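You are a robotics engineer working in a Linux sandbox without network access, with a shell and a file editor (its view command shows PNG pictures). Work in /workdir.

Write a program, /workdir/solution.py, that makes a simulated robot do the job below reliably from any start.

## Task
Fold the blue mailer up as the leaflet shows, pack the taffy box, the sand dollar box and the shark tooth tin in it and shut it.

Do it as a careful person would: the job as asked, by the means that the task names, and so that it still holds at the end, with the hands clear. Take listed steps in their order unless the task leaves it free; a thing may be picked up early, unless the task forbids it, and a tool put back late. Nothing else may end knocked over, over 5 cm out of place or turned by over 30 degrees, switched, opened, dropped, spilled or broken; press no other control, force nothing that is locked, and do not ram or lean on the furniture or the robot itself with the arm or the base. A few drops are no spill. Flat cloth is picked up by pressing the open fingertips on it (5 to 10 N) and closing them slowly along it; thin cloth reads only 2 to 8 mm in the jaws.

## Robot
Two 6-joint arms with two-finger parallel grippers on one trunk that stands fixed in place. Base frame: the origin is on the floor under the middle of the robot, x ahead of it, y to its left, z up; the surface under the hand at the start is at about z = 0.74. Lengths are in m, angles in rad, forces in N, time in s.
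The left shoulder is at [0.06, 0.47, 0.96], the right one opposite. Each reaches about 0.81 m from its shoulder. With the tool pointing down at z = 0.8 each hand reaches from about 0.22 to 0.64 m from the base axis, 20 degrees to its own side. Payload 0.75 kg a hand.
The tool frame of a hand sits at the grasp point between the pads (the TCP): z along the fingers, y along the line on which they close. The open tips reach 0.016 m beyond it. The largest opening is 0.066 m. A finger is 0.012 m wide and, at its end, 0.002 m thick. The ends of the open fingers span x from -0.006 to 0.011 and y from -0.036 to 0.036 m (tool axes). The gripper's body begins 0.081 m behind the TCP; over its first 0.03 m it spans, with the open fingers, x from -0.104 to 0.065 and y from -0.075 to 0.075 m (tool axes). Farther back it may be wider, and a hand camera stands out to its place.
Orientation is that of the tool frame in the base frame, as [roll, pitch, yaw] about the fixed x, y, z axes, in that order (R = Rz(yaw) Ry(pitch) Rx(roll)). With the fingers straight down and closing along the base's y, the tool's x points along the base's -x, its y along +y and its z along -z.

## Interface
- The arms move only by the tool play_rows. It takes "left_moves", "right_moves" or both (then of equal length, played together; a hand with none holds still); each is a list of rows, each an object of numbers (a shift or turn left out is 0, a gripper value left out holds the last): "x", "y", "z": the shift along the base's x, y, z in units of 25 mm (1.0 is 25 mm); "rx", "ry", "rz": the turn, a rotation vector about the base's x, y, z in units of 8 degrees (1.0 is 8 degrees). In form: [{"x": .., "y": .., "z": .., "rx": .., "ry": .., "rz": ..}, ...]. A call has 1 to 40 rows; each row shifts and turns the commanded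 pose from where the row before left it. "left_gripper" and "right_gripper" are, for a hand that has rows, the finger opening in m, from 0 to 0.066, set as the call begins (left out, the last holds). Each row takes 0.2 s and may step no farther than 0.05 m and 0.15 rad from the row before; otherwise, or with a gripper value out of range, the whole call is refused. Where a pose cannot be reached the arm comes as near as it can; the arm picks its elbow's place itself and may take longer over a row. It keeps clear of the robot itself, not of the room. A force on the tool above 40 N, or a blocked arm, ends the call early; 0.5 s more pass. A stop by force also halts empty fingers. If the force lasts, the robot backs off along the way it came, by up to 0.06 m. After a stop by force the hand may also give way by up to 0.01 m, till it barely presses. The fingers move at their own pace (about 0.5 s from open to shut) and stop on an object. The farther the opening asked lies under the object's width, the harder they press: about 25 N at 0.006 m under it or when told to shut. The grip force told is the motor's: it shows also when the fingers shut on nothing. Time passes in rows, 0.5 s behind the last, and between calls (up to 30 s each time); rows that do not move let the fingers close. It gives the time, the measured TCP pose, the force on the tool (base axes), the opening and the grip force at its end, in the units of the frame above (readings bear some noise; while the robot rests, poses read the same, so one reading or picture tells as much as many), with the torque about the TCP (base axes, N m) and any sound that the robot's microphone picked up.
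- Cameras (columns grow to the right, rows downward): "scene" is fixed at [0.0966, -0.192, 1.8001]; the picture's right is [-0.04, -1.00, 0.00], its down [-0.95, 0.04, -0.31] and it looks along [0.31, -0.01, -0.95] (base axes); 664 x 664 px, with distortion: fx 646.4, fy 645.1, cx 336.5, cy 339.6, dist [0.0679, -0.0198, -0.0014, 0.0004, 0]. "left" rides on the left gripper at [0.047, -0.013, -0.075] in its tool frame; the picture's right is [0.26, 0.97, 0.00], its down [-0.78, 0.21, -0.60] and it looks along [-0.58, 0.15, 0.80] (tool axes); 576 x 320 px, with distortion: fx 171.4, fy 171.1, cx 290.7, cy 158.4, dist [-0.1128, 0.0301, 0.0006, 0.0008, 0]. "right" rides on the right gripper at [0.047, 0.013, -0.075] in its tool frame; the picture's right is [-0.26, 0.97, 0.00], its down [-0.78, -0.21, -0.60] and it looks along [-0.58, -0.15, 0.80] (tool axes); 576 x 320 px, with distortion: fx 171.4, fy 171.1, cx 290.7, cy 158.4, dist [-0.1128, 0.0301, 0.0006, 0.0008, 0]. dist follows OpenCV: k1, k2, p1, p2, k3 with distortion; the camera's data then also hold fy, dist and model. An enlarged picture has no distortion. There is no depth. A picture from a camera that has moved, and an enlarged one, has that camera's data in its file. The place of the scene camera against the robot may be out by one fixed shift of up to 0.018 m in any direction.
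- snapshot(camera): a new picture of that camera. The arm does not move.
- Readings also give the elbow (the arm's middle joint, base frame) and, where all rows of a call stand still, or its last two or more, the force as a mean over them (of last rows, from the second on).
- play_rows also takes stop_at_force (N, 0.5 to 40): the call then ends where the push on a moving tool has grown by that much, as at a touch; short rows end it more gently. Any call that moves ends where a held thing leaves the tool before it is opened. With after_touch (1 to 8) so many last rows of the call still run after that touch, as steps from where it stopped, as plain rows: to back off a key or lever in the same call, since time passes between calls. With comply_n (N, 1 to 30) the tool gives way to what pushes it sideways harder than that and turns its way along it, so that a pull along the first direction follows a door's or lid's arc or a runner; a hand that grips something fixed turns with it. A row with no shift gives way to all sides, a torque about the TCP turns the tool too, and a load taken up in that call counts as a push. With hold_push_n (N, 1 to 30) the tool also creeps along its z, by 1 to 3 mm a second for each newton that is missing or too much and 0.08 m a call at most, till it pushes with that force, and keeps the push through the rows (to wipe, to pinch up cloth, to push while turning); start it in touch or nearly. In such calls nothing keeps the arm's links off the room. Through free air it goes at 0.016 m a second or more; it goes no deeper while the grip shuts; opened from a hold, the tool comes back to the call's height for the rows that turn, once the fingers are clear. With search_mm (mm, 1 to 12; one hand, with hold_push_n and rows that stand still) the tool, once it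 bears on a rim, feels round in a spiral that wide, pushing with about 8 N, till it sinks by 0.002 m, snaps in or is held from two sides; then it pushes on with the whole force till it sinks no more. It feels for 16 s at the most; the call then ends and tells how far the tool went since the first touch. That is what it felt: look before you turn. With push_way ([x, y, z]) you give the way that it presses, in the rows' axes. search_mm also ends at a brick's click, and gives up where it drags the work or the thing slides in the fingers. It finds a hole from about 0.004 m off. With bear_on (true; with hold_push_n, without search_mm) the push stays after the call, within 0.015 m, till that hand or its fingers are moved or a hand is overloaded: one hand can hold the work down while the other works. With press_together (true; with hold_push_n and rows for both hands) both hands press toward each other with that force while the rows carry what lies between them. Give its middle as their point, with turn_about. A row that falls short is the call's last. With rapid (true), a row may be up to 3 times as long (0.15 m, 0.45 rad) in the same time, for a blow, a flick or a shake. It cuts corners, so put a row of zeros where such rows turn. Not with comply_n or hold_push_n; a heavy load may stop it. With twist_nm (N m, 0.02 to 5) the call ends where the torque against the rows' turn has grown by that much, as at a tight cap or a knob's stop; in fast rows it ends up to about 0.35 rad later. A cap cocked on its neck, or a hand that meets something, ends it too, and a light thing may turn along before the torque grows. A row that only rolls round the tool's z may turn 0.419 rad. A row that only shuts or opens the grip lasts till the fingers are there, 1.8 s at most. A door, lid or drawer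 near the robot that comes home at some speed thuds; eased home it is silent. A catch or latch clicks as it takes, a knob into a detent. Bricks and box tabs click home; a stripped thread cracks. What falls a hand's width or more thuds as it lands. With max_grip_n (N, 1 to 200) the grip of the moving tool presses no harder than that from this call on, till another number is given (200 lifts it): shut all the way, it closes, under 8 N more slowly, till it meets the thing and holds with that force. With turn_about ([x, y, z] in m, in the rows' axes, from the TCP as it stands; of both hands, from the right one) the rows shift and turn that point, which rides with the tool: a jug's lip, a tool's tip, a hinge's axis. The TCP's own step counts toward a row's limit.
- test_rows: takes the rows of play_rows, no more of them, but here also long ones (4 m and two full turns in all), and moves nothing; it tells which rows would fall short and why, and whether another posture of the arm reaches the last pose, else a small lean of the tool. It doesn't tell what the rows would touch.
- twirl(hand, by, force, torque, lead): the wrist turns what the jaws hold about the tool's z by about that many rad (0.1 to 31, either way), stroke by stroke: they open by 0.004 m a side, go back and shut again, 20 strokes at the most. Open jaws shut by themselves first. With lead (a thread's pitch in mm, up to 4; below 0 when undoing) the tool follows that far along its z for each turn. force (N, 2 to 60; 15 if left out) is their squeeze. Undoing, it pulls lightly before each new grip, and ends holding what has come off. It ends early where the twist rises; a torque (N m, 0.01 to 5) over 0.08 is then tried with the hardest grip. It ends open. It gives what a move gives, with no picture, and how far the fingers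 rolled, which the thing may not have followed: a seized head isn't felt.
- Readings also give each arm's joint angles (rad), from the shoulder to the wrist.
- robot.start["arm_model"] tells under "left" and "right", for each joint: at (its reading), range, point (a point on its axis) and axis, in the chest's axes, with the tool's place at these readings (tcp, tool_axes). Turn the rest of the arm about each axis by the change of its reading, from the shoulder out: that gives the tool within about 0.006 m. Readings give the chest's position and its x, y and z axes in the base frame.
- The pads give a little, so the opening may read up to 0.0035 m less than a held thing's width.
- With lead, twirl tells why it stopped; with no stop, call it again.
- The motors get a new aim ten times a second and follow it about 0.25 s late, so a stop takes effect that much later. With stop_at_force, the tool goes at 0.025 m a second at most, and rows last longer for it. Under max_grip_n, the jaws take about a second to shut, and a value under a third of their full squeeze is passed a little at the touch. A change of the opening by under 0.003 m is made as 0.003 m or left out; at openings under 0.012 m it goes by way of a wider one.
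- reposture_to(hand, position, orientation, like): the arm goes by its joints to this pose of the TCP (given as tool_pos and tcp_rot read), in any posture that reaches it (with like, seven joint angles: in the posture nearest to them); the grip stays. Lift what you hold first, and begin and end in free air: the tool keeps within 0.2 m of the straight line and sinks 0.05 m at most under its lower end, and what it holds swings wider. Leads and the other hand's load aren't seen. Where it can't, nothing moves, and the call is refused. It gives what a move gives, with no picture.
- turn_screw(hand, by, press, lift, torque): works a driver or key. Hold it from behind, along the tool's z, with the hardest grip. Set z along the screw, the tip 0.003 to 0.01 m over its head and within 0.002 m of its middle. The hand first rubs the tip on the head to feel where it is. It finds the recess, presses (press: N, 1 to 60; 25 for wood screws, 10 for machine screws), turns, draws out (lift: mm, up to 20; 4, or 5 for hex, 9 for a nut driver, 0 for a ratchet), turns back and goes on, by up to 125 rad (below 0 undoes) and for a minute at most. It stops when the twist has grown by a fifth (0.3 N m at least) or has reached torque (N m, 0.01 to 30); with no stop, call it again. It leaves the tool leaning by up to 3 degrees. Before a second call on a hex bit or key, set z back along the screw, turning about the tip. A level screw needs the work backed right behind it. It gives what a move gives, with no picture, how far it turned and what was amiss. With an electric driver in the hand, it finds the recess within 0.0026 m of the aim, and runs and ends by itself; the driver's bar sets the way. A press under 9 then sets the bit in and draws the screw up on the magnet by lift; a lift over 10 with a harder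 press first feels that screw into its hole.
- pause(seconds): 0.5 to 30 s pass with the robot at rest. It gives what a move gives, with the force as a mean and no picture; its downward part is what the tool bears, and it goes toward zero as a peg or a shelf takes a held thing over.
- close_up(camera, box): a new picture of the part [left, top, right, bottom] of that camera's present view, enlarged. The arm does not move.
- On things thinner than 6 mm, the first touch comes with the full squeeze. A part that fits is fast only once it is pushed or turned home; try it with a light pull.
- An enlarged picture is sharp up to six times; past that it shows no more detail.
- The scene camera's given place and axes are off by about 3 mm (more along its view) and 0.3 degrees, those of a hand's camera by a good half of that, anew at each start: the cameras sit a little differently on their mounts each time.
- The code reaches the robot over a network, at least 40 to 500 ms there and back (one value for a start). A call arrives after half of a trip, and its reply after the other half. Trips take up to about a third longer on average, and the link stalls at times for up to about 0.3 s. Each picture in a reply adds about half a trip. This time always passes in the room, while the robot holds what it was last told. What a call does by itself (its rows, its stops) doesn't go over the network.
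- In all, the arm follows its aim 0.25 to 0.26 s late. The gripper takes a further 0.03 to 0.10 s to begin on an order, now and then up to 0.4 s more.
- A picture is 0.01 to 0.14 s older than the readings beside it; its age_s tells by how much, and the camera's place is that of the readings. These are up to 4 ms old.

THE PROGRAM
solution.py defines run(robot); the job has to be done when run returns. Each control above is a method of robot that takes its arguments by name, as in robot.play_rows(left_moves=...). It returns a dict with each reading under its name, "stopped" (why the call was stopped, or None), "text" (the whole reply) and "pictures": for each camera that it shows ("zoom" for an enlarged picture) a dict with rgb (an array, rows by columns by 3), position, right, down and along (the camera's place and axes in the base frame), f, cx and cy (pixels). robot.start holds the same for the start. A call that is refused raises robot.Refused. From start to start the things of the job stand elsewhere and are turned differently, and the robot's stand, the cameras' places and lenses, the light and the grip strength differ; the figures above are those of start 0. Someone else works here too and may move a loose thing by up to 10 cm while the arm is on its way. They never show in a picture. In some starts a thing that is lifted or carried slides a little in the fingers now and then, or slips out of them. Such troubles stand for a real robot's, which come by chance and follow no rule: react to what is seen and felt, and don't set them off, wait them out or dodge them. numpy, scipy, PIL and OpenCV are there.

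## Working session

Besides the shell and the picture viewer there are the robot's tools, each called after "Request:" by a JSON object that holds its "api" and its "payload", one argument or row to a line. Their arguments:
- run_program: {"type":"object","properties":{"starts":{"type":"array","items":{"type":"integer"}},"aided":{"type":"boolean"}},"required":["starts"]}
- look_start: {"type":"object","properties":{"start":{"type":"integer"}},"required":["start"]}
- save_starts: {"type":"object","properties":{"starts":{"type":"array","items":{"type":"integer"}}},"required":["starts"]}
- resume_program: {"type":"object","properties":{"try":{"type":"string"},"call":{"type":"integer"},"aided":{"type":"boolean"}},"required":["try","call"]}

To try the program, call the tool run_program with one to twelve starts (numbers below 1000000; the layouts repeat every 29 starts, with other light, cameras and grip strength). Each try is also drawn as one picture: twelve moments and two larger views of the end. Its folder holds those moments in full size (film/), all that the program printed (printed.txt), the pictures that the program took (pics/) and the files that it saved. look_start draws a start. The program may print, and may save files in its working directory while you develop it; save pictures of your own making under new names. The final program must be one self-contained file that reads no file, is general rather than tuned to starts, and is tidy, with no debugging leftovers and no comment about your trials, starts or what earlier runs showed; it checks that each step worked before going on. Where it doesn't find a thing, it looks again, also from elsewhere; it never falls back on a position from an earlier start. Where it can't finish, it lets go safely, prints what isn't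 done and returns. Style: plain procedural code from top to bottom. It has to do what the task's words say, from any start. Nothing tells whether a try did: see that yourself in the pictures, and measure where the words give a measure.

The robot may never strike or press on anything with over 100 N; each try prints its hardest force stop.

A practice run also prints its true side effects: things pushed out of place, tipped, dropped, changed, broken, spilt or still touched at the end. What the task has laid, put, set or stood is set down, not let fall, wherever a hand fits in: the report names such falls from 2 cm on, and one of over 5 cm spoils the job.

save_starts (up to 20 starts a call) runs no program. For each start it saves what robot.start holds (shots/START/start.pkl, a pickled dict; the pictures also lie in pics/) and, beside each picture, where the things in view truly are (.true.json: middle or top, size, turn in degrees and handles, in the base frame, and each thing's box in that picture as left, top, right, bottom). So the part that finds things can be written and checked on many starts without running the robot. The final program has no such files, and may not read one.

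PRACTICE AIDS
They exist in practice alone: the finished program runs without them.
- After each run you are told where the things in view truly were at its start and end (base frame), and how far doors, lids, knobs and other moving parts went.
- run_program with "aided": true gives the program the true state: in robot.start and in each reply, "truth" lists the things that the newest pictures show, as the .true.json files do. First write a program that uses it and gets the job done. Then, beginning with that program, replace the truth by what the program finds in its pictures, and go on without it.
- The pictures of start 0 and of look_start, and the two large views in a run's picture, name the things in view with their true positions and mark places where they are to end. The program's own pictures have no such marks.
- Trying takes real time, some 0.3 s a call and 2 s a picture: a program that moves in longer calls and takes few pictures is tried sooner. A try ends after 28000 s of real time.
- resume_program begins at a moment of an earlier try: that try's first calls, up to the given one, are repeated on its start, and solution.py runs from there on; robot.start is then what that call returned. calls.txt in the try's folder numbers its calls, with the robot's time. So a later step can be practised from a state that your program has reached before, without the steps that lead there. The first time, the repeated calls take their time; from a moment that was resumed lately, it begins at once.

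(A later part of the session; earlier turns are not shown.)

Request:
{"api": "run_program", "payload": {
  "starts": [1016,1019,1021,1022,1023,1026,1028,1029,1031,1032,1034,1040],
  "aided": true
}}

```text
start 1016: the program ran to its end; ended at 1260 s after 652 calls; force stops 0; side effects: none; picture: runs/058_start1016/film.png
truly, at the start (base frame, m): blue mailer middle [0.301, 0.025, 0.741], turned -98.0 degrees; taffy box middle [0.581, 0.207, 0.748], turned 9.0 degrees; blue mailer inside top [0.305, 0.024, 0.743], turned -98.0 degrees; sand dollar box middle [0.573, -0.121, 0.748], turned 35.0 degrees; shark tooth tin middle [0.399, -0.212, 0.748], turned -67.0 degrees; blue mailer left outer wall middle [0.317, 0.141, 0.741], turned to -0.0 degrees (shut 90.0, open 0.0); blue mailer left wall top middle [0.321, 0.173, 0.741], turned to -0.0 degrees (shut 90.0, open 0.0); blue mailer left back ear middle [0.394, 0.121, 0.741], turned to 0.0 degrees (shut 90.0, open 0.0); blue mailer left inner wall middle [0.326, 0.205, 0.741], turned to -0.0 degrees (shut 90.0, open 0.0); blue mailer right back ear middle [0.365, -0.092, 0.741], turned to 0.0 degrees (shut 90.0, open 0.0); blue mailer left front ear middle [0.237, 0.142, 0.741], turned to -0.0 degrees (shut 90.0, open 0.0); blue mailer right inner wall middle [0.276, -0.155, 0.741], turned to -0.0 degrees (shut 90.0, open 0.0); blue mailer right wall top middle [0.281, -0.124, 0.741], turned to -0.0 degrees (shut 90.0, open 0.0); blue mailer right lid wing middle [0.446, -0.094, 0.741], turned to 0.0 degrees (shut 90.0, open 0.0); blue mailer right outer wall middle [0.285, -0.091, 0.741], turned to -0.0 degrees (shut 90.0, open 0.0); blue mailer back wall middle [0.381, 0.014, 0.741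], turned to -0.0 degrees (shut 90.0, open 0.0)
truly, at the end (base frame, m): blue mailer middle [0.387, -0.001, 0.742], turned -91.0 degrees; blue mailer left wall top middle [0.388, 0.084, 0.8], turned to 83.5 degrees (shut 90.0, open 0.0); blue mailer right wall top middle [0.386, -0.086, 0.799], turned to 95.0 degrees (shut 90.0, open 0.0); blue mailer left outer wall middle [0.388, 0.088, 0.771], turned to 89.6 degrees (shut 90.0, open 0.0); blue mailer right outer wall middle [0.386, -0.089, 0.771], turned to 89.5 degrees (shut 90.0, open 0.0); blue mailer left inner wall middle [0.388, 0.081, 0.772], turned to 95.8 degrees (shut 90.0, open 0.0); blue mailer left lid wing middle [0.389, 0.074, 0.776], turned to 94.8 degrees (shut 90.0, open 0.0); blue mailer right lid wing middle [0.387, -0.076, 0.776], turned to 96.3 degrees (shut 90.0, open 0.0); blue mailer right inner wall middle [0.386, -0.082, 0.771], turned to 84.3 degrees (shut 90.0, open 0.0); blue mailer right front ear middle [0.357, -0.086, 0.769], turned to 89.4 degrees (shut 90.0, open 0.0); blue mailer lid middle [0.388, -0.001, 0.797], turned to 91.4 degrees (shut 90.0, open 0.0); blue mailer front wall middle [0.335, 0.0, 0.77], turned to 89.3 degrees (shut 90.0, open 0.0); blue mailer tuck flap middle [0.338, 0.0, 0.769], turned to 88.1 degrees (shut 90.0, open 0.0); blue mailer back wall middle [0.438, -0.002, 0.771], turned to 91.2 degrees (shut 90.0, open 0.0); leaflet middle [0.749, -0.389, 0.873], turned -88.0 degrees
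truly, parts that move: blue mailer left outer wall turns from 90 (shut) to 0 (open) degrees: -0 at the start, -0 to 90 on the way, 89.6 at the end; blue mailer left wall top turns from 90 (shut) to 0 (open) degrees: -0 at the start, -0.9 to 98.1 on the way, 83.5 at the end; blue mailer left back ear turns from 90 (shut) to 0 (open) degrees: 0 at the start, -48.2 to 155.2 on the way, 89.5 at the end; blue mailer left inner wall turns from 90 (shut) to 0 (open) degrees: -0 at the start, -0 to 110.4 on the way, 95.8 at the end; blue mailer right back ear turns from 90 (shut) to 0 (open) degrees: 0 at the start, -48.2 to 154.8 on the way, 89.5 at the end; blue mailer left front ear turns from 90 (shut) to 0 (open) degrees: -0 at the start, -31.2 to 159.4 on the way, 89.4 at the end; blue mailer right inner wall turns from 90 (shut) to 0 (open) degrees: -0 at the start, -0.1 to 109.9 on the way, 84.3 at the end; blue mailer right wall top turns from 90 (shut) to 0 (open) degrees: -0 at the start, -0 to 98.3 on the way, 95 at the end

start 1019: the program ran to its end; ended at 1169 s after 590 calls; force stops 0; side effects: none; picture: runs/058_start1019/film.png
truly, at the start (base frame, m): blue mailer middle [0.362, 0.066, 0.741], turned -70.0 degrees; taffy box middle [0.662, 0.361, 0.748], turned -150.0 degrees; blue mailer inside top [0.365, 0.067, 0.743], turned -70.0 degrees; sand dollar box middle [0.605, -0.093, 0.748], turned 157.0 degrees; shark tooth tin middle [0.564, -0.316, 0.748], turned 138.0 degrees; blue mailer right inner wall middle [0.424, -0.104, 0.741], turned to -0.0 degrees (shut 90.0, open 0.0); blue mailer right wall top middle [0.413, -0.075, 0.741], turned to -0.0 degrees (shut 90.0, open 0.0); blue mailer right outer wall middle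 [0.402, -0.044, 0.741], turned to -0.0 degrees (shut 90.0, open 0.0); blue mailer right front ear middle [0.324, -0.062, 0.741], turned to -0.0 degrees (shut 90.0, open 0.0); blue mailer left outer wall middle [0.321, 0.176, 0.741], turned to -0.0 degrees (shut 90.0, open 0.0); blue mailer right back ear middle [0.473, -0.008, 0.741], turned to 0.0 degrees (shut 90.0, open 0.0); blue mailer left wall top middle [0.31, 0.207, 0.741], turned to -0.0 degrees (shut 90.0, open 0.0); blue mailer left front ear middle [0.251, 0.14, 0.741], turned to -0.0 degrees (shut 90.0, open 0.0); blue mailer left back ear middle [0.399, 0.194, 0.741], turned to 0.0 degrees (shut 90.0, open 0.0); blue mailer left inner wall middle [0.299, 0.236, 0.741], turned to -0.0 degrees (shut 90.0, open 0.0); blue mailer front wall middle [0.286, 0.039, 0.741], turned to 0.0 degrees (shut 90.0, open 0.0)
truly, at the end (base frame, m): blue mailer middle [0.393, -0.009, 0.741], turned -94.0 degrees; blue mailer right wall top middle [0.387, -0.094, 0.799], turned to 94.1 degrees (shut 90.0, open 0.0); blue mailer left wall top middle [0.399, 0.076, 0.799], turned to 94.7 degrees (shut 90.0, open 0.0); blue mailer right outer wall middle [0.387, -0.097, 0.771], turned to 89.5 degrees (shut 90.0, open 0.0); blue mailer left outer wall middle [0.4, 0.079, 0.771], turned to 89.5 degrees (shut 90.0, open 0.0); blue mailer right inner wall middle [0.388, -0.09, 0.771], turned to 85.2 degrees (shut 90.0, open 0.0); blue mailer right lid wing middle [0.389, -0.082, 0.776], turned to 99.5 degrees (shut 90.0, open 0.0); blue mailer right front ear middle [0.358, -0.092, 0.769], turned to 89.4 degrees (shut 90.0, open 0.0); blue mailer left front ear middle [0.37, 0.078, 0.769], turned to 89.4 degrees (shut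 90.0, open 0.0); blue mailer left inner wall middle [0.399, 0.072, 0.771], turned to 84.6 degrees (shut 90.0, open 0.0); blue mailer left lid wing middle [0.4, 0.065, 0.776], turned to 96.9 degrees (shut 90.0, open 0.0); blue mailer lid middle [0.394, -0.009, 0.797], turned to 91.5 degrees (shut 90.0, open 0.0); blue mailer back wall middle [0.444, -0.012, 0.771], turned to 91.1 degrees (shut 90.0, open 0.0); blue mailer tuck flap middle [0.345, -0.005, 0.769], turned to 88.1 degrees (shut 90.0, open 0.0); blue mailer front wall middle [0.342, -0.005, 0.77], turned to 89.3 degrees (shut 90.0, open 0.0); leaflet middle [0.78, -0.241, 0.873], turned -98.0 degrees
truly, parts that move: blue mailer right inner wall turns from 90 (shut) to 0 (open) degrees: -0 at the start, -0 to 110.9 on the way, 85.2 at the end; blue mailer right wall top turns from 90 (shut) to 0 (open) degrees: -0 at the start, -0.1 to 98.6 on the way, 94.1 at the end; blue mailer right outer wall turns from 90 (shut) to 0 (open) degrees: -0 at the start, -0 to 90 on the way, 89.5 at the end; blue mailer right front ear turns from 90 (shut) to 0 (open) degrees: -0 at the start, -27.9 to 158.2 on the way, 89.4 at the end; blue mailer left outer wall turns from 90 (shut) to 0 (open) degrees: -0 at the start, -0 to 90.3 on the way, 89.5 at the end; blue mailer right back ear turns from 90 (shut) to 0 (open) degrees: 0 at the start, -27.9 to 150.9 on the way, 89.4 at the end; blue mailer left wall top turns from 90 (shut) to 0 (open) degrees: -0 at the start, -0.8 to 97.1 on the way, 94.7 at the end; blue mailer left front ear turns from 90 (shut) to 0 (open) degrees: -0 at the start, -27.9 to 158.5 on the way, 89.4 at the end

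start 1021: the program ran to its end; ended at 1123 s after 672 calls; force stops 1, the hardest at 40 N; side effects: none; picture: runs/058_start1021/film.png
truly, at the start (base frame, m): blue mailer middle [0.275, -0.023, 0.741], turned -102.0 degrees; taffy box middle [0.587, 0.196, 0.748], turned -101.0 degrees; blue mailer inside top [0.279, -0.023, 0.743], turned -102.0 degrees; sand dollar box middle [0.533, -0.246, 0.748], turned 100.0 degrees; shark tooth tin middle [0.306, -0.369, 0.748], turned -122.0 degrees; blue mailer right back ear middle [0.331, -0.144, 0.741], turned to 0.0 degrees (shut 90.0, open 0.0); blue mailer right lid wing middle [0.411, -0.151, 0.741], turned to 0.0 degrees (shut 90.0, open 0.0); blue mailer right inner wall middle [0.238, -0.2, 0.741], turned to -0.0 degrees (shut 90.0, open 0.0); blue mailer right wall top middle [0.245, -0.169, 0.741], turned to -0.0 degrees (shut 90.0, open 0.0); blue mailer right outer wall middle [0.251, -0.138, 0.741], turned to -0.0 degrees (shut 90.0, open 0.0); blue mailer left outer wall middle [0.298, 0.093, 0.741], turned to -0.0 degrees (shut 90.0, open 0.0); blue mailer left wall top middle [0.305, 0.124, 0.741], turned to -0.0 degrees (shut 90.0, open 0.0); blue mailer left front ear middle [0.219, 0.099, 0.741], turned to -0.0 degrees (shut 90.0, open 0.0); blue mailer left back ear middle [0.374, 0.067, 0.741], turned to 0.0 degrees (shut 90.0, open 0.0); blue mailer left inner wall middle [0.311, 0.155, 0.741], turned to -0.0 degrees (shut 90.0, open 0.0); blue mailer back wall middle [0.354, -0.039, 0.741], turned to -0.0 degrees (shut 90.0, open 0.0)
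truly, at the end (base frame, m): blue mailer middle [0.389, -0.007, 0.741], turned -90.0 degrees; blue mailer right wall top middle [0.39, -0.092, 0.799], turned to 94.5 degrees (shut 90.0, open 0.0); blue mailer left wall top middle [0.389, 0.079, 0.799], turned to 93.3 degrees (shut 90.0, open 0.0); blue mailer right outer wall middle [0.39, -0.095, 0.771], turned to 89.5 degrees (shut 90.0, open 0.0); blue mailer right inner wall middle [0.39, -0.088, 0.771], turned to 84.7 degrees (shut 90.0, open 0.0); blue mailer right front ear middle [0.36, -0.092, 0.769], turned to 89.4 degrees (shut 90.0, open 0.0); blue mailer right lid wing middle [0.391, -0.08, 0.776], turned to 98.9 degrees (shut 90.0, open 0.0); blue mailer left outer wall middle [0.389, 0.082, 0.771], turned to 89.5 degrees (shut 90.0, open 0.0); blue mailer left lid wing middle [0.39, 0.069, 0.776], turned to 93.9 degrees (shut 90.0, open 0.0); blue mailer left inner wall middle [0.389, 0.075, 0.771], turned to 85.9 degrees (shut 90.0, open 0.0); blue mailer lid middle [0.39, -0.007, 0.797], turned to 91.5 degrees (shut 90.0, open 0.0); blue mailer back wall middle [0.44, -0.006, 0.771], turned to 91.1 degrees (shut 90.0, open 0.0); blue mailer front wall middle [0.337, -0.007, 0.77], turned to 89.3 degrees (shut 90.0, open 0.0); blue mailer tuck flap middle [0.34, -0.007, 0.769], turned to 88.0 degrees (shut 90.0, open 0.0); leaflet middle [0.716, -0.323, 0.873], turned -90.0 degrees
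truly, parts that move: blue mailer right back ear turns from 90 (shut) to 0 (open) degrees: 0 at the start, -36.3 to 151.3 on the way, 89.5 at the end; blue mailer right lid wing turns from 90 (shut) to 0 (open) degrees: 0 at the start, 0 to 172 on the way, 98.9 at the end; blue mailer right inner wall turns from 90 (shut) to 0 (open) degrees: -0 at the start, -0 to 110 on the way, 84.7 at the end; blue mailer right wall top turns from 90 (shut) to 0 (open) degrees: -0 at the start, -0.9 to 98.3 on the way, 94.5 at the end; blue mailer right outer wall turns from 90 (shut) to 0 (open) degrees: -0 at the start, -0 to 90.4 on the way, 89.5 at the end; blue mailer left outer wall turns from 90 (shut) to 0 (open) degrees: -0 at the start, -0 to 90.3 on the way, 89.5 at the end; blue mailer left wall top turns from 90 (shut) to 0 (open) degrees: -0 at the start, -0 to 98.5 on the way, 93.3 at the end; blue mailer left front ear turns from 90 (shut) to 0 (open) degrees: -0 at the start, -37.3 to 158.7 on the way, 89.4 at the end
folding the back wall: stopped in row 3 (right hand): the force on the tool passed its limit at 40 N (the readings are from after the stop); the commanded pose is now the measured one

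start 1022: the program ran to its end; ended at 1215 s after 642 calls; force stops 0; side effects: none; picture: runs/058_start1022/film.png
truly, at the start (base frame, m): blue mailer middle [0.337, 0.014, 0.741], turned -127.0 degrees; taffy box middle [0.46, 0.309, 0.748], turned -120.0 degrees; blue mailer inside top [0.34, 0.012, 0.743], turned -127.0 degrees; sand dollar box middle [0.562, -0.231, 0.748], turned -94.0 degrees; shark tooth tin middle [0.408, -0.303, 0.748], turned 61.0 degrees; blue mailer front wall middle [0.272, 0.062, 0.741], turned to 0.0 degrees (shut 90.0, open 0.0); blue mailer left front ear middle [0.337, 0.147, 0.741], turned to -0.0 degrees (shut 90.0, open 0.0); blue mailer right back ear middle [0.336, -0.119, 0.741], turned to 0.0 degrees (shut 90.0, open 0.0); blue mailer left outer wall middle [0.407, 0.108, 0.741], turned to -0.0 degrees (shut 90.0, open 0.0); blue mailer right front ear middle [0.209, -0.025, 0.741], turned to -0.0 degrees (shut 90.0, open 0.0); blue mailer right wall top middle [0.248, -0.106, 0.741], turned to -0.0 degrees (shut 90.0, open 0.0); blue mailer right inner wall middle [0.229, -0.132, 0.741], turned to -0.0 degrees (shut 90.0, open 0.0); blue mailer right outer wall middle [0.267, -0.08, 0.741], turned to -0.0 degrees (shut 90.0, open 0.0); blue mailer right lid wing middle [0.407, -0.16, 0.741], turned to 0.0 degrees (shut 90.0, open 0.0); blue mailer left wall top middle [0.426, 0.134, 0.741], turned to -0.0 degrees (shut 90.0, open 0.0); blue mailer back wall middle [0.402, -0.034, 0.741], turned to -0.0 degrees (shut 90.0, open 0.0)
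truly, at the end (base frame, m): blue mailer middle [0.388, 0.001, 0.742], turned -92.0 degrees; blue mailer left wall top middle [0.391, 0.086, 0.799], turned to 94.7 degrees (shut 90.0, open 0.0); blue mailer right wall top middle [0.385, -0.084, 0.799], turned to 94.8 degrees (shut 90.0, open 0.0); blue mailer left outer wall middle [0.391, 0.089, 0.771], turned to 89.5 degrees (shut 90.0, open 0.0); blue mailer left lid wing middle [0.391, 0.076, 0.776], turned to 93.7 degrees (shut 90.0, open 0.0); blue mailer left inner wall middle [0.39, 0.082, 0.771], turned to 84.6 degrees (shut 90.0, open 0.0); blue mailer right outer wall middle [0.384, -0.088, 0.771], turned to 89.5 degrees (shut 90.0, open 0.0); blue mailer right inner wall middle [0.385, -0.081, 0.771], turned to 84.4 degrees (shut 90.0, open 0.0); blue mailer right lid wing middle [0.386, -0.073, 0.776], turned to 99.6 degrees (shut 90.0, open 0.0); blue mailer right front ear middle [0.355, -0.083, 0.769], turned to 89.4 degrees (shut 90.0, open 0.0); blue mailer lid middle [0.388, 0.001, 0.797], turned to 91.5 degrees (shut 90.0, open 0.0); blue mailer front wall middle [0.336, 0.003, 0.77], turned to 89.3 degrees (shut 90.0, open 0.0); blue mailer tuck flap middle [0.339, 0.003, 0.769], turned to 88.1 degrees (shut 90.0, open 0.0); blue mailer back wall middle [0.438, -0.001, 0.771], turned to 91.1 degrees (shut 90.0, open 0.0); leaflet middle [0.721, -0.336, 0.873], turned -89.0 degrees
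truly, parts that move: blue mailer front wall turns from 90 (shut) to 0 (open) degrees: 0 at the start, 0 to 149.6 on the way, 89.3 at the end; blue mailer left front ear turns from 90 (shut) to 0 (open) degrees: -0 at the start, -39.4 to 160.3 on the way, 89.4 at the end; blue mailer right back ear turns from 90 (shut) to 0 (open) degrees: 0 at the start, -38.6 to 153.5 on the way, 89.5 at the end; blue mailer left outer wall turns from 90 (shut) to 0 (open) degrees: -0 at the start, -0 to 90.4 on the way, 89.5 at the end; blue mailer right front ear turns from 90 (shut) to 0 (open) degrees: -0 at the start, -39.4 to 161.8 on the way, 89.4 at the end; blue mailer right wall top turns from 90 (shut) to 0 (open) degrees: -0 at the start, -0.7 to 98.3 on the way, 94.8 at the end; blue mailer right inner wall turns from 90 (shut) to 0 (open) degrees: -0 at the start, -0 to 111.3 on the way, 84.4 at the end; blue mailer right outer wall turns from 90 (shut) to 0 (open) degrees: -0 at the start, -0 to 90 on the way, 89.5 at the end
setting the shark tooth tin aside: shark tooth tin is not in the fingers

start 1023: the program ran to its end; ended at 1252 s after 663 calls; force stops 0; side effects: none; picture: runs/058_start1023/film.png
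truly, at the start (base frame, m): blue mailer middle [0.331, -0.031, 0.741], turned -69.0 degrees; taffy box middle [0.614, 0.269, 0.748], turned -145.0 degrees; blue mailer inside top [0.335, -0.029, 0.743], turned -69.0 degrees; sand dollar box middle [0.57, -0.139, 0.748], turned 23.0 degrees; shark tooth tin middle [0.486, -0.273, 0.748], turned -151.0 degrees; blue mailer right wall top middle [0.384, -0.171, 0.741], turned to -0.0 degrees (shut 90.0, open 0.0); blue mailer right outer wall middle [0.373, -0.141, 0.741], turned to -0.0 degrees (shut 90.0, open 0.0); blue mailer right inner wall middle [0.396, -0.2, 0.741], turned to -0.0 degrees (shut 90.0, open 0.0); blue mailer right front ear middle [0.295, -0.159, 0.741], turned to -0.0 degrees (shut 90.0, open 0.0); blue mailer right back ear middle [0.443, -0.103, 0.741], turned to 0.0 degrees (shut 90.0, open 0.0); blue mailer left back ear middle [0.367, 0.098, 0.741], turned to 0.0 degrees (shut 90.0, open 0.0); blue mailer left outer wall middle [0.29, 0.079, 0.741], turned to -0.0 degrees (shut 90.0, open 0.0); blue mailer left wall top middle [0.278, 0.109, 0.741], turned to -0.0 degrees (shut 90.0, open 0.0); blue mailer front wall middle [0.256, -0.059, 0.741], turned to 0.0 degrees (shut 90.0, open 0.0); blue mailer left inner wall middle [0.267, 0.139, 0.741], turned to -0.0 degrees (shut 90.0, open 0.0); blue mailer back wall middle [0.407, -0.002, 0.741], turned to -0.0 degrees (shut 90.0, open 0.0)
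truly, at the end (base frame, m): blue mailer middle [0.38, -0.005, 0.741], turned -93.0 degrees; blue mailer left wall top middle [0.385, 0.08, 0.799], turned to 94.7 degrees (shut 90.0, open 0.0); blue mailer right wall top middle [0.376, -0.09, 0.799], turned to 94.6 degrees (shut 90.0, open 0.0); blue mailer left outer wall middle [0.385, 0.084, 0.771], turned to 89.5 degrees (shut 90.0, open 0.0); blue mailer right outer wall middle [0.376, -0.093, 0.771], turned to 89.5 degrees (shut 90.0, open 0.0); blue mailer left inner wall middle [0.384, 0.076, 0.771], turned to 84.5 degrees (shut 90.0, open 0.0); blue mailer left lid wing middle [0.385, 0.069, 0.776], turned to 99.1 degrees (shut 90.0, open 0.0); blue mailer right inner wall middle [0.376, -0.086, 0.771], turned to 84.6 degrees (shut 90.0, open 0.0); blue mailer right lid wing middle [0.377, -0.078, 0.776], turned to 99.6 degrees (shut 90.0, open 0.0); blue mailer right front ear middle [0.346, -0.088, 0.769], turned to 89.4 degrees (shut 90.0, open 0.0); blue mailer lid middle [0.381, -0.005, 0.797], turned to 91.5 degrees (shut 90.0, open 0.0); blue mailer back wall middle [0.431, -0.008, 0.771], turned to 91.1 degrees (shut 90.0, open 0.0); blue mailer front wall middle [0.328, -0.002, 0.77], turned to 89.3 degrees (shut 90.0, open 0.0); blue mailer tuck flap middle [0.331, -0.002, 0.769], turned to 88.1 degrees (shut 90.0, open 0.0); leaflet middle [0.748, -0.229, 0.873], turned -86.0 degrees
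truly, parts that move: blue mailer right wall top turns from 90 (shut) to 0 (open) degrees: -0 at the start, -0 to 99.3 on the way, 94.6 at the end; blue mailer right outer wall turns from 90 (shut) to 0 (open) degrees: -0 at the start, -0 to 90.4 on the way, 89.5 at the end; blue mailer right inner wall turns from 90 (shut) to 0 (open) degrees: -0 at the start, -0 to 109 on the way, 84.6 at the end; blue mailer right front ear turns from 90 (shut) to 0 (open) degrees: -0 at the start, -27 to 156.2 on the way, 89.4 at the end; blue mailer right back ear turns from 90 (shut) to 0 (open) degrees: 0 at the start, -27.9 to 153.5 on the way, 89.5 at the end; blue mailer left back ear turns from 90 (shut) to 0 (open) degrees: 0 at the start, -27.9 to 153.8 on the way, 89.5 at the end; blue mailer left outer wall turns from 90 (shut) to 0 (open) degrees: -0 at the start, -0 to 90.3 on the way, 89.5 at the end; blue mailer left wall top turns from 90 (shut) to 0 (open) degrees: -0 at the start, -0.1 to 98.2 on the way, 94.7 at the end
packing the shark tooth tin: shark tooth tin is not in the fingers
packing the shark tooth tin: stopped in row 10 (right hand): the held thing left the tool; the commanded pose is now the measured one

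start 1026: the program ran to its end; ended at 1065 s after 617 calls; force stops 0; side effects: none; picture: runs/058_start1026/film.png
truly, at the start (base frame, m): blue mailer middle [0.371, 0.086, 0.741], turned -89.0 degrees; taffy box middle [0.502, 0.339, 0.748], turned -82.0 degrees; blue mailer inside top [0.375, 0.086, 0.743], turned -89.0 degrees; sand dollar box middle [0.426, -0.299, 0.748], turned 34.0 degrees; shark tooth tin middle [0.473, -0.127, 0.748], turned -125.0 degrees; blue mailer right inner wall middle [0.374, -0.095, 0.741], turned to -0.0 degrees (shut 90.0, open 0.0); blue mailer right wall top middle [0.374, -0.064, 0.741], turned to -0.0 degrees (shut 90.0, open 0.0); blue mailer right outer wall middle [0.373, -0.032, 0.741], turned to -0.0 degrees (shut 90.0, open 0.0); blue mailer right front ear middle [0.294, -0.023, 0.741], turned to -0.0 degrees (shut 90.0, open 0.0); blue mailer left front ear middle [0.29, 0.192, 0.741], turned to -0.0 degrees (shut 90.0, open 0.0); blue mailer front wall middle [0.291, 0.084, 0.741], turned to 0.0 degrees (shut 90.0, open 0.0); blue mailer left outer wall middle [0.369, 0.203, 0.741], turned to -0.0 degrees (shut 90.0, open 0.0); blue mailer left wall top middle [0.368, 0.236, 0.741], turned to -0.0 degrees (shut 90.0, open 0.0); blue mailer right back ear middle [0.452, -0.02, 0.741], turned to 0.0 degrees (shut 90.0, open 0.0); blue mailer left inner wall middle [0.368, 0.267, 0.741], turned to -0.0 degrees (shut 90.0, open 0.0); blue mailer left back ear middle [0.448, 0.195, 0.741], turned to 0.0 degrees (shut 90.0, open 0.0)
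truly, at the end (base frame, m): blue mailer right wall top middle [0.392, -0.088, 0.799], turned to 94.9 degrees (shut 90.0, open 0.0); blue mailer left wall top middle [0.394, 0.083, 0.8], turned to 82.2 degrees (shut 90.0, open 0.0); blue mailer right outer wall middle [0.392, -0.091, 0.771], turned to 89.5 degrees (shut 90.0, open 0.0); blue mailer left outer wall middle [0.394, 0.086, 0.771], turned to 89.6 degrees (shut 90.0, open 0.0); blue mailer left inner wall middle [0.394, 0.079, 0.772], turned to 97.0 degrees (shut 90.0, open 0.0); blue mailer right inner wall middle [0.392, -0.084, 0.771], turned to 84.3 degrees (shut 90.0, open 0.0); blue mailer left front ear middle [0.364, 0.083, 0.769], turned to 89.4 degrees (shut 90.0, open 0.0); blue mailer right lid wing middle [0.393, -0.076, 0.776], turned to 98.9 degrees (shut 90.0, open 0.0); blue mailer right front ear middle [0.363, -0.087, 0.769], turned to 89.4 degrees (shut 90.0, open 0.0); blue mailer left lid wing middle [0.395, 0.072, 0.776], turned to 98.2 degrees (shut 90.0, open 0.0); blue mailer lid middle [0.393, -0.002, 0.797], turned to 91.5 degrees (shut 90.0, open 0.0); blue mailer back wall middle [0.444, -0.003, 0.771], turned to 91.1 degrees (shut 90.0, open 0.0); blue mailer front wall middle [0.341, -0.002, 0.77], turned to 89.3 degrees (shut 90.0, open 0.0); blue mailer tuck flap middle [0.344, -0.002, 0.769], turned to 88.1 degrees (shut 90.0, open 0.0); leaflet middle [0.715, -0.2, 0.873], turned -102.0 degrees
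truly, parts that move: blue mailer right inner wall turns from 90 (shut) to 0 (open) degrees: -0 at the start, -0 to 110.4 on the way, 84.3 at the end; blue mailer right wall top turns from 90 (shut) to 0 (open) degrees: -0 at the start, -0.9 to 98.3 on the way, 94.9 at the end; blue mailer right outer wall turns from 90 (shut) to 0 (open) degrees: -0 at the start, -0 to 90 on the way, 89.5 at the end; blue mailer right front ear turns from 90 (shut) to 0 (open) degrees: -0 at the start, -28 to 158.9 on the way, 89.4 at the end; blue mailer left front ear turns from 90 (shut) to 0 (open) degrees: -0 at the start, -28 to 159.4 on the way, 89.4 at the end; blue mailer front wall turns from 90 (shut) to 0 (open) degrees: 0 at the start, 0 to 147 on the way, 89.3 at the end; blue mailer left outer wall turns from 90 (shut) to 0 (open) degrees: -0 at the start, -0 to 89.9 on the way, 89.6 at the end; blue mailer left wall top turns from 90 (shut) to 0 (open) degrees: -0 at the start, -0.9 to 95.7 on the way, 82.2 at the end

start 1028: the program ran to its end; ended at 1003 s after 711 calls; force stops 0; side effects: none; picture: runs/058_start1028/film.png
truly, at the start (base frame, m): blue mailer middle [0.328, 0.069, 0.741], turned -97.0 degrees; taffy box middle [0.41, 0.367, 0.748], turned 46.0 degrees; blue mailer inside top [0.332, 0.068, 0.743], turned -97.0 degrees; sand dollar box middle [0.44, -0.159, 0.748], turned -157.0 degrees; shark tooth tin middle [0.289, -0.241, 0.748], turned -163.0 degrees; blue mailer right wall top middle [0.309, -0.08, 0.741], turned to -0.0 degrees (shut 90.0, open 0.0); blue mailer right inner wall middle [0.305, -0.111, 0.741], turned to -0.0 degrees (shut 90.0, open 0.0); blue mailer right outer wall middle [0.313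, -0.048, 0.741], turned to -0.0 degrees (shut 90.0, open 0.0); blue mailer right back ear middle [0.393, -0.048, 0.741], turned to 0.0 degrees (shut 90.0, open 0.0); blue mailer right front ear middle [0.236, -0.027, 0.741], turned to -0.0 degrees (shut 90.0, open 0.0); blue mailer right lid wing middle [0.474, -0.049, 0.741], turned to 0.0 degrees (shut 90.0, open 0.0); blue mailer back wall middle [0.408, 0.059, 0.741], turned to -0.0 degrees (shut 90.0, open 0.0); blue mailer front wall middle [0.248, 0.079, 0.741], turned to 0.0 degrees (shut 90.0, open 0.0); blue mailer lid middle [0.486, 0.049, 0.741], turned to -0.0 degrees (shut 90.0, open 0.0); blue mailer left outer wall middle [0.343, 0.186, 0.741], turned to -0.0 degrees (shut 90.0, open 0.0); blue mailer left front ear middle [0.263, 0.186, 0.741], turned to -0.0 degrees (shut 90.0, open 0.0)
truly, at the end (base frame, m): blue mailer middle [0.393, -0.008, 0.741], turned -90.0 degrees; taffy box middle [0.362, 0.458, 0.748], turned 0.0 degrees; blue mailer inside top [0.397, -0.008, 0.743], turned -90.0 degrees; sand dollar box middle [0.468, -0.433, 0.748], turned -92.0 degrees; shark tooth tin middle [0.366, -0.432, 0.748], turned 151.0 degrees; blue mailer right lid wing middle [0.462, -0.106, 0.847], turned to 1.2 degrees (shut 90.0, open 0.0); blue mailer left lid wing middle [0.462, 0.09, 0.847], turned to 1.2 degrees (shut 90.0, open 0.0); blue mailer right wall top middle [0.393, -0.093, 0.799], turned to 93.9 degrees (shut 90.0, open 0.0); blue mailer left wall top middle [0.393, 0.078, 0.8], turned to 82.9 degrees (shut 90.0, open 0.0); blue mailer right outer wall middle [0.393, -0.096, 0.771], turned to 89.5 degrees (shut 90.0, open 0.0); blue mailer right front ear middle [0.364, -0.093, 0.769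], turned to 89.4 degrees (shut 90.0, open 0.0); blue mailer right inner wall middle [0.393, -0.089, 0.771], turned to 85.4 degrees (shut 90.0, open 0.0); blue mailer tuck flap middle [0.489, -0.008, 0.917], turned to 1.0 degrees (shut 90.0, open 0.0); blue mailer left outer wall middle [0.393, 0.081, 0.771], turned to 89.6 degrees (shut 90.0, open 0.0); blue mailer left inner wall middle [0.393, 0.074, 0.772], turned to 96.3 degrees (shut 90.0, open 0.0); blue mailer lid middle [0.462, -0.008, 0.846], turned to -21.0 degrees (shut 90.0, open 0.0)
truly, parts that move: blue mailer right wall top turns from 90 (shut) to 0 (open) degrees: -0 at the start, -0.9 to 99.3 on the way, 93.9 at the end; blue mailer right inner wall turns from 90 (shut) to 0 (open) degrees: -0 at the start, -0.1 to 99.3 on the way, 85.4 at the end; blue mailer right outer wall turns from 90 (shut) to 0 (open) degrees: -0 at the start, -0 to 90.4 on the way, 89.5 at the end; blue mailer right back ear turns from 90 (shut) to 0 (open) degrees: 0 at the start, -24.4 to 150.3 on the way, 89.4 at the end; blue mailer right front ear turns from 90 (shut) to 0 (open) degrees: -0 at the start, -31 to 156.8 on the way, 89.4 at the end; blue mailer right lid wing turns from 90 (shut) to 0 (open) degrees: 0 at the start, 0 to 7.6 on the way, 1.2 at the end; blue mailer back wall turns from 90 (shut) to 0 (open) degrees: -0 at the start, -0 to 145.2 on the way, 90.1 at the end; blue mailer front wall turns from 90 (shut) to 0 (open) degrees: 0 at the start, 0 to 147.7 on the way, 89.9 at the end
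Not done: folding the right side and the steps after it

start 1029: the program ran to its end; ended at 1030 s after 616 calls; force stops 0; side effects: none; picture: runs/058_start1029/film.png
truly, at the start (base frame, m): blue mailer middle [0.304, 0.137, 0.741], turned -115.0 degrees; taffy box middle [0.648, 0.216, 0.748], turned 113.0 degrees; blue mailer inside top [0.307, 0.135, 0.743], turned -115.0 degrees; sand dollar box middle [0.426, -0.175, 0.748], turned 61.0 degrees; shark tooth tin middle [0.254, -0.239, 0.748], turned 165.0 degrees; blue mailer left outer wall middle [0.353, 0.243, 0.741], turned to -0.0 degrees (shut 90.0, open 0.0); blue mailer left wall top middle [0.367, 0.273, 0.741], turned to -0.0 degrees (shut 90.0, open 0.0); blue mailer left back ear middle [0.421, 0.201, 0.741], turned to 0.0 degrees (shut 90.0, open 0.0); blue mailer left inner wall middle [0.38, 0.301, 0.741], turned to -0.0 degrees (shut 90.0, open 0.0); blue mailer left front ear middle [0.277, 0.267, 0.741], turned to -0.0 degrees (shut 90.0, open 0.0); blue mailer back wall middle [0.377, 0.103, 0.741], turned to -0.0 degrees (shut 90.0, open 0.0); blue mailer right back ear middle [0.33, 0.006, 0.741], turned to 0.0 degrees (shut 90.0, open 0.0); blue mailer right lid wing middle [0.407, -0.019, 0.741], turned to 0.0 degrees (shut 90.0, open 0.0); blue mailer right inner wall middle [0.227, -0.028, 0.741], turned to -0.0 degrees (shut 90.0, open 0.0); blue mailer front wall middle [0.231, 0.17, 0.741], turned to 0.0 degrees (shut 90.0, open 0.0); blue mailer right wall top middle [0.241, 0.001, 0.741], turned to -0.0 degrees (shut 90.0, open 0.0)
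truly, at the end (base frame, m): blue mailer left wall top middle [0.401, 0.085, 0.8], turned to 82.3 degrees (shut 90.0, open 0.0); blue mailer right wall top middle [0.39, -0.085, 0.799], turned to 94.9 degrees (shut 90.0, open 0.0); blue mailer left outer wall middle [0.401, 0.088, 0.771], turned to 89.6 degrees (shut 90.0, open 0.0); blue mailer left inner wall middle [0.401, 0.081, 0.772], turned to 96.9 degrees (shut 90.0, open 0.0); blue mailer left lid wing middle [0.401, 0.074, 0.776], turned to 97.3 degrees (shut 90.0, open 0.0); blue mailer right outer wall middle [0.39, -0.088, 0.771], turned to 89.5 degrees (shut 90.0, open 0.0); blue mailer right inner wall middle [0.391, -0.081, 0.771], turned to 84.4 degrees (shut 90.0, open 0.0); blue mailer right lid wing middle [0.392, -0.074, 0.776], turned to 98.8 degrees (shut 90.0, open 0.0); blue mailer lid middle [0.396, 0.0, 0.797], turned to 91.5 degrees (shut 90.0, open 0.0); blue mailer front wall middle [0.344, 0.003, 0.77], turned to 89.3 degrees (shut 90.0, open 0.0); blue mailer tuck flap middle [0.347, 0.003, 0.769], turned to 88.0 degrees (shut 90.0, open 0.0); blue mailer back wall middle [0.446, -0.003, 0.771], turned to 91.1 degrees (shut 90.0, open 0.0); leaflet middle [0.705, -0.304, 0.873], turned -89.0 degrees
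truly, parts that move: blue mailer left outer wall turns from 90 (shut) to 0 (open) degrees: -0 at the start, -0 to 90.3 on the way, 89.6 at the end; blue mailer left wall top turns from 90 (shut) to 0 (open) degrees: -0 at the start, -1 to 96 on the way, 82.3 at the end; blue mailer left back ear turns from 90 (shut) to 0 (open) degrees: 0 at the start, -34.6 to 150.5 on the way, 89.5 at the end; blue mailer left inner wall turns from 90 (shut) to 0 (open) degrees: -0 at the start, -0.1 to 110.9 on the way, 96.9 at the end; blue mailer left front ear turns from 90 (shut) to 0 (open) degrees: -0 at the start, -29.6 to 162 on the way, 89.4 at the end; blue mailer back wall turns from 90 (shut) to 0 (open) degrees: -0 at the start, -0 to 148.5 on the way, 91.1 at the end; blue mailer right back ear turns from 90 (shut) to 0 (open) degrees: 0 at the start, -34.6 to 152.5 on the way, 89.5 at the end; blue mailer right lid wing turns from 90 (shut) to 0 (open) degrees: 0 at the start, 0 to 172 on the way, 98.8 at the end

start 1031: the program ran to its end; ended at 1093 s after 668 calls; force stops 0; side effects: none; picture: runs/058_start1031/film.png
truly, at the start (base frame, m): blue mailer middle [0.371, -0.011, 0.741], turned -85.0 degrees; taffy box middle [0.487, 0.23, 0.748], turned 107.0 degrees; blue mailer inside top [0.375, -0.011, 0.743], turned -85.0 degrees; sand dollar box middle [0.391, -0.309, 0.748], turned -140.0 degrees; shark tooth tin middle [0.523, -0.211, 0.748], turned 101.0 degrees; blue mailer left outer wall middle [0.362, 0.106, 0.741], turned to -0.0 degrees (shut 90.0, open 0.0); blue mailer left wall top middle [0.359, 0.138, 0.741], turned to -0.0 degrees (shut 90.0, open 0.0); blue mailer right inner wall middle [0.387, -0.192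, 0.741], turned to -0.0 degrees (shut 90.0, open 0.0); blue mailer left front ear middle [0.284, 0.089, 0.741], turned to -0.0 degrees (shut 90.0, open 0.0); blue mailer left inner wall middle [0.356, 0.17, 0.741], turned to -0.0 degrees (shut 90.0, open 0.0); blue mailer right wall top middle [0.384, -0.16, 0.741], turned to -0.0 degrees (shut 90.0, open 0.0); blue mailer left back ear middle [0.441, 0.103, 0.741], turned to 0.0 degrees (shut 90.0, open 0.0); blue mailer front wall middle [0.292, -0.018, 0.741], turned to 0.0 degrees (shut 90.0, open 0.0); blue mailer right outer wall middle [0.381, -0.128, 0.741], turned to -0.0 degrees (shut 90.0, open 0.0); blue mailer right back ear middle [0.459, -0.112, 0.741], turned to 0.0 degrees (shut 90.0, open 0.0); blue mailer back wall middle [0.452, -0.004, 0.741], turned to -0.0 degrees (shut 90.0, open 0.0)
truly, at the end (base frame, m): blue mailer middle [0.409, -0.005, 0.741], turned -93.0 degrees; blue mailer right wall top middle [0.404, -0.09, 0.799], turned to 94.5 degrees (shut 90.0, open 0.0); blue mailer left wall top middle [0.414, 0.08, 0.799], turned to 91.5 degrees (shut 90.0, open 0.0); blue mailer right outer wall middle [0.404, -0.094, 0.771], turned to 89.5 degrees (shut 90.0, open 0.0); blue mailer right inner wall middle [0.404, -0.087, 0.771], turned to 84.8 degrees (shut 90.0, open 0.0); blue mailer right lid wing middle [0.406, -0.079, 0.776], turned to 98.8 degrees (shut 90.0, open 0.0); blue mailer right front ear middle [0.374, -0.089, 0.769], turned to 89.4 degrees (shut 90.0, open 0.0); blue mailer left outer wall middle [0.414, 0.083, 0.771], turned to 89.5 degrees (shut 90.0, open 0.0); blue mailer left lid wing middle [0.414, 0.07, 0.776], turned to 93.2 degrees (shut 90.0, open 0.0);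 blue mailer left inner wall middle [0.413, 0.076, 0.771], turned to 87.8 degrees (shut 90.0, open 0.0); blue mailer lid middle [0.409, -0.005, 0.797], turned to 91.5 degrees (shut 90.0, open 0.0); blue mailer back wall middle [0.459, -0.008, 0.771], turned to 91.1 degrees (shut 90.0, open 0.0); blue mailer tuck flap middle [0.36, -0.003, 0.769], turned to 88.1 degrees (shut 90.0, open 0.0); blue mailer front wall middle [0.357, -0.002, 0.77], turned to 89.3 degrees (shut 90.0, open 0.0); leaflet middle [0.708, -0.421, 0.873], turned -89.0 degrees
truly, parts that move: blue mailer left outer wall turns from 90 (shut) to 0 (open) degrees: -0 at the start, -0 to 90.4 on the way, 89.5 at the end; blue mailer left wall top turns from 90 (shut) to 0 (open) degrees: -0 at the start, -0 to 97.7 on the way, 91.5 at the end; blue mailer right inner wall turns from 90 (shut) to 0 (open) degrees: -0 at the start, -0 to 109.5 on the way, 84.8 at the end; blue mailer left front ear turns from 90 (shut) to 0 (open) degrees: -0 at the start, -33.4 to 160.1 on the way, 89.4 at the end; blue mailer left inner wall turns from 90 (shut) to 0 (open) degrees: -0 at the start, -0 to 109.4 on the way, 87.8 at the end; blue mailer right wall top turns from 90 (shut) to 0 (open) degrees: -0 at the start, -0.7 to 98.3 on the way, 94.5 at the end; blue mailer left back ear turns from 90 (shut) to 0 (open) degrees: 0 at the start, -38 to 150.3 on the way, 89.4 at the end; blue mailer front wall turns from 90 (shut) to 0 (open) degrees: 0 at the start, 0 to 148.2 on the way, 89.3 at the end
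shutting the lid: stopped in row 1 (right hand): the held thing left the tool; the commanded pose is now the measured one

start 1032: the program ran to its end; ended at 527 s after 338 calls; force stops 0; side effects: none; picture: runs/058_start1032/film.png
truly, at the start (base frame, m): blue mailer middle [0.405, 0.081, 0.741], turned -64.0 degrees; taffy box middle [0.714, 0.308, 0.748], turned -40.0 degrees; blue mailer inside top [0.409, 0.083, 0.743], turned -64.0 degrees; sand dollar box middle [0.415, -0.226, 0.748], turned -131.0 degrees; shark tooth tin middle [0.33, -0.151, 0.748], turned 108.0 degrees; blue mailer right front ear middle [0.382, -0.05, 0.741], turned to -0.0 degrees (shut 90.0, open 0.0); blue mailer right wall top middle [0.471, -0.053, 0.741], turned to -0.0 degrees (shut 90.0, open 0.0); blue mailer right outer wall middle [0.457, -0.024, 0.741], turned to -0.0 degrees (shut 90.0, open 0.0); blue mailer left front ear middle [0.287, 0.143, 0.741], turned to -0.0 degrees (shut 90.0, open 0.0); blue mailer right inner wall middle [0.485, -0.082, 0.741], turned to -0.0 degrees (shut 90.0, open 0.0); blue mailer front wall middle [0.333, 0.046, 0.741], turned to 0.0 degrees (shut 90.0, open 0.0); blue mailer left outer wall middle [0.354, 0.187, 0.741], turned to -0.0 degrees (shut 90.0, open 0.0); blue mailer left wall top middle [0.339, 0.216, 0.741], turned to -0.0 degrees (shut 90.0, open 0.0); blue mailer left inner wall middle [0.326, 0.244, 0.741], turned to -0.0 degrees (shut 90.0, open 0.0); blue mailer left back ear middle [0.429, 0.213, 0.741], turned to 0.0 degrees (shut 90.0, open 0.0); blue mailer back wall middle [0.478, 0.117, 0.741], turned to -0.0 degrees (shut 90.0, open 0.0)
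truly, at the end (base frame, m): blue mailer middle [0.388, -0.044, 0.741], turned 1.0 degrees; taffy box middle [0.714, 0.308, 0.748], turned -40.0 degrees; blue mailer inside top [0.388, -0.04, 0.743], turned 1.0 degrees; sand dollar box middle [0.459, -0.451, 0.748], turned -89.0 degrees; shark tooth tin middle [0.364, -0.429, 0.748], turned 63.0 degrees; blue mailer tuck flap middle [0.386, 0.072, 0.906], turned to 1.1 degrees (shut 90.0, open 0.0); blue mailer front wall middle [0.389, -0.105, 0.769], turned to 70.8 degrees (shut 90.0, open 0.0); blue mailer lid middle [0.386, 0.033, 0.842], turned to -32.4 degrees (shut 90.0, open 0.0); blue mailer left front ear middle [0.282, -0.111, 0.766], turned to -13.3 degrees (shut 90.0, open 0.0); blue mailer left lid wing middle [0.288, 0.031, 0.842], turned to 0.0 degrees (shut 90.0, open 0.0); blue mailer right front ear middle [0.495, -0.108, 0.766], turned to -13.3 degrees (shut 90.0, open 0.0); blue mailer right lid wing middle [0.484, 0.035, 0.842], turned to 0.1 degrees (shut 90.0, open 0.0); blue mailer back wall middle [0.387, 0.007, 0.771], turned to 90.7 degrees (shut 90.0, open 0.0); blue mailer left back ear middle [0.284, 0.019, 0.769], turned to -37.6 degrees (shut 90.0, open 0.0); blue mailer left outer wall middle [0.27, -0.046, 0.742], turned to 0.0 degrees (shut 90.0, open 0.0); blue mailer right back ear middle [0.489, 0.022, 0.769], turned to -37.6 degrees (shut 90.0, open 0.0)
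truly, parts that move: blue mailer right front ear turns from 90 (shut) to 0 (open) degrees: -0 at the start, -37 to -0 on the way, -13.3 at the end; blue mailer right wall top turns from 90 (shut) to 0 (open) degrees: -0 at the start, -0 to -0 on the way, -0 at the end; blue mailer right outer wall turns from 90 (shut) to 0 (open) degrees: -0 at the start, -0 to 0.1 on the way, 0 at the end; blue mailer left front ear turns from 90 (shut) to 0 (open) degrees: -0 at the start, -37 to 0.1 on the way, -13.3 at the end; blue mailer right inner wall turns from 90 (shut) to 0 (open) degrees: -0 at the start, -0 to -0 on the way, -0 at the end; blue mailer front wall turns from 90 (shut) to 0 (open) degrees: 0 at the start, 0 to 149 on the way, 70.8 at the end; blue mailer left outer wall turns from 90 (shut) to 0 (open) degrees: -0 at the start, -0 to 0.1 on the way, 0 at the end; blue mailer left wall top turns from 90 (shut) to 0 (open) degrees: -0 at the start, -0 to 0.1 on the way, 0.1 at the end
Not done: folding the back wall and the steps after it

start 1034: the program ran to its end; ended at 1092 s after 624 calls; force stops 0; side effects: none; picture: runs/058_start1034/film.png
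truly, at the start (base frame, m): blue mailer middle [0.369, 0.104, 0.741], turned -120.0 degrees; taffy box middle [0.547, 0.343, 0.748], turned -79.0 degrees; blue mailer inside top [0.373, 0.102, 0.743], turned -120.0 degrees; sand dollar box middle [0.492, -0.155, 0.748], turned -179.0 degrees; shark tooth tin middle [0.496, -0.276, 0.748], turned -71.0 degrees; blue mailer right inner wall middle [0.28, -0.054, 0.741], turned to -0.0 degrees (shut 90.0, open 0.0); blue mailer right wall top middle [0.295, -0.026, 0.741], turned to -0.0 degrees (shut 90.0, open 0.0); blue mailer right back ear middle [0.385, -0.029, 0.741], turned to 0.0 degrees (shut 90.0, open 0.0); blue mailer right outer wall middle [0.311, 0.002, 0.741], turned to -0.0 degrees (shut 90.0, open 0.0); blue mailer right lid wing middle [0.46, -0.06, 0.741], turned to 0.0 degrees (shut 90.0, open 0.0); blue mailer front wall middle [0.3, 0.144, 0.741], turned to 0.0 degrees (shut 90.0, open 0.0); blue mailer left front ear middle [0.354, 0.236, 0.741], turned to -0.0 degrees (shut 90.0, open 0.0); blue mailer right front ear middle [0.247, 0.05, 0.741], turned to -0.0 degrees (shut 90.0, open 0.0); blue mailer back wall middle [0.439, 0.064, 0.741], turned to -0.0 degrees (shut 90.0, open 0.0); blue mailer left outer wall middle [0.427, 0.206, 0.741], turned to -0.0 degrees (shut 90.0, open 0.0); blue mailer lid middle [0.508, 0.025, 0.741], turned to -0.0 degrees (shut 90.0, open 0.0)
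truly, at the end (base frame, m): blue mailer middle [0.393, 0.002, 0.741], turned -91.0 degrees; blue mailer left wall top middle [0.394, 0.087, 0.8], turned to 84.2 degrees (shut 90.0, open 0.0); blue mailer right wall top middle [0.392, -0.083, 0.8], turned to 90.2 degrees (shut 90.0, open 0.0); blue mailer left outer wall middle [0.394, 0.09, 0.771], turned to 89.5 degrees (shut 90.0, open 0.0); blue mailer right outer wall middle [0.392, -0.087, 0.771], turned to 89.5 degrees (shut 90.0, open 0.0); blue mailer left inner wall middle [0.394, 0.083, 0.772], turned to 95.0 degrees (shut 90.0, open 0.0); blue mailer left lid wing middle [0.395, 0.077, 0.776], turned to 96.4 degrees (shut 90.0, open 0.0); blue mailer right front ear middle [0.363, -0.083, 0.769], turned to 89.4 degrees (shut 90.0, open 0.0); blue mailer right lid wing middle [0.393, -0.072, 0.776], turned to 98.9 degrees (shut 90.0, open 0.0); blue mailer lid middle [0.394, 0.002, 0.797], turned to 91.5 degrees (shut 90.0, open 0.0); blue mailer front wall middle [0.341, 0.003, 0.77], turned to 89.3 degrees (shut 90.0, open 0.0); blue mailer tuck flap middle [0.344, 0.002, 0.769], turned to 88.1 degrees (shut 90.0, open 0.0); blue mailer back wall middle [0.444, 0.001, 0.771], turned to 91.1 degrees (shut 90.0, open 0.0); leaflet middle [0.746, -0.251, 0.873], turned -93.0 degrees
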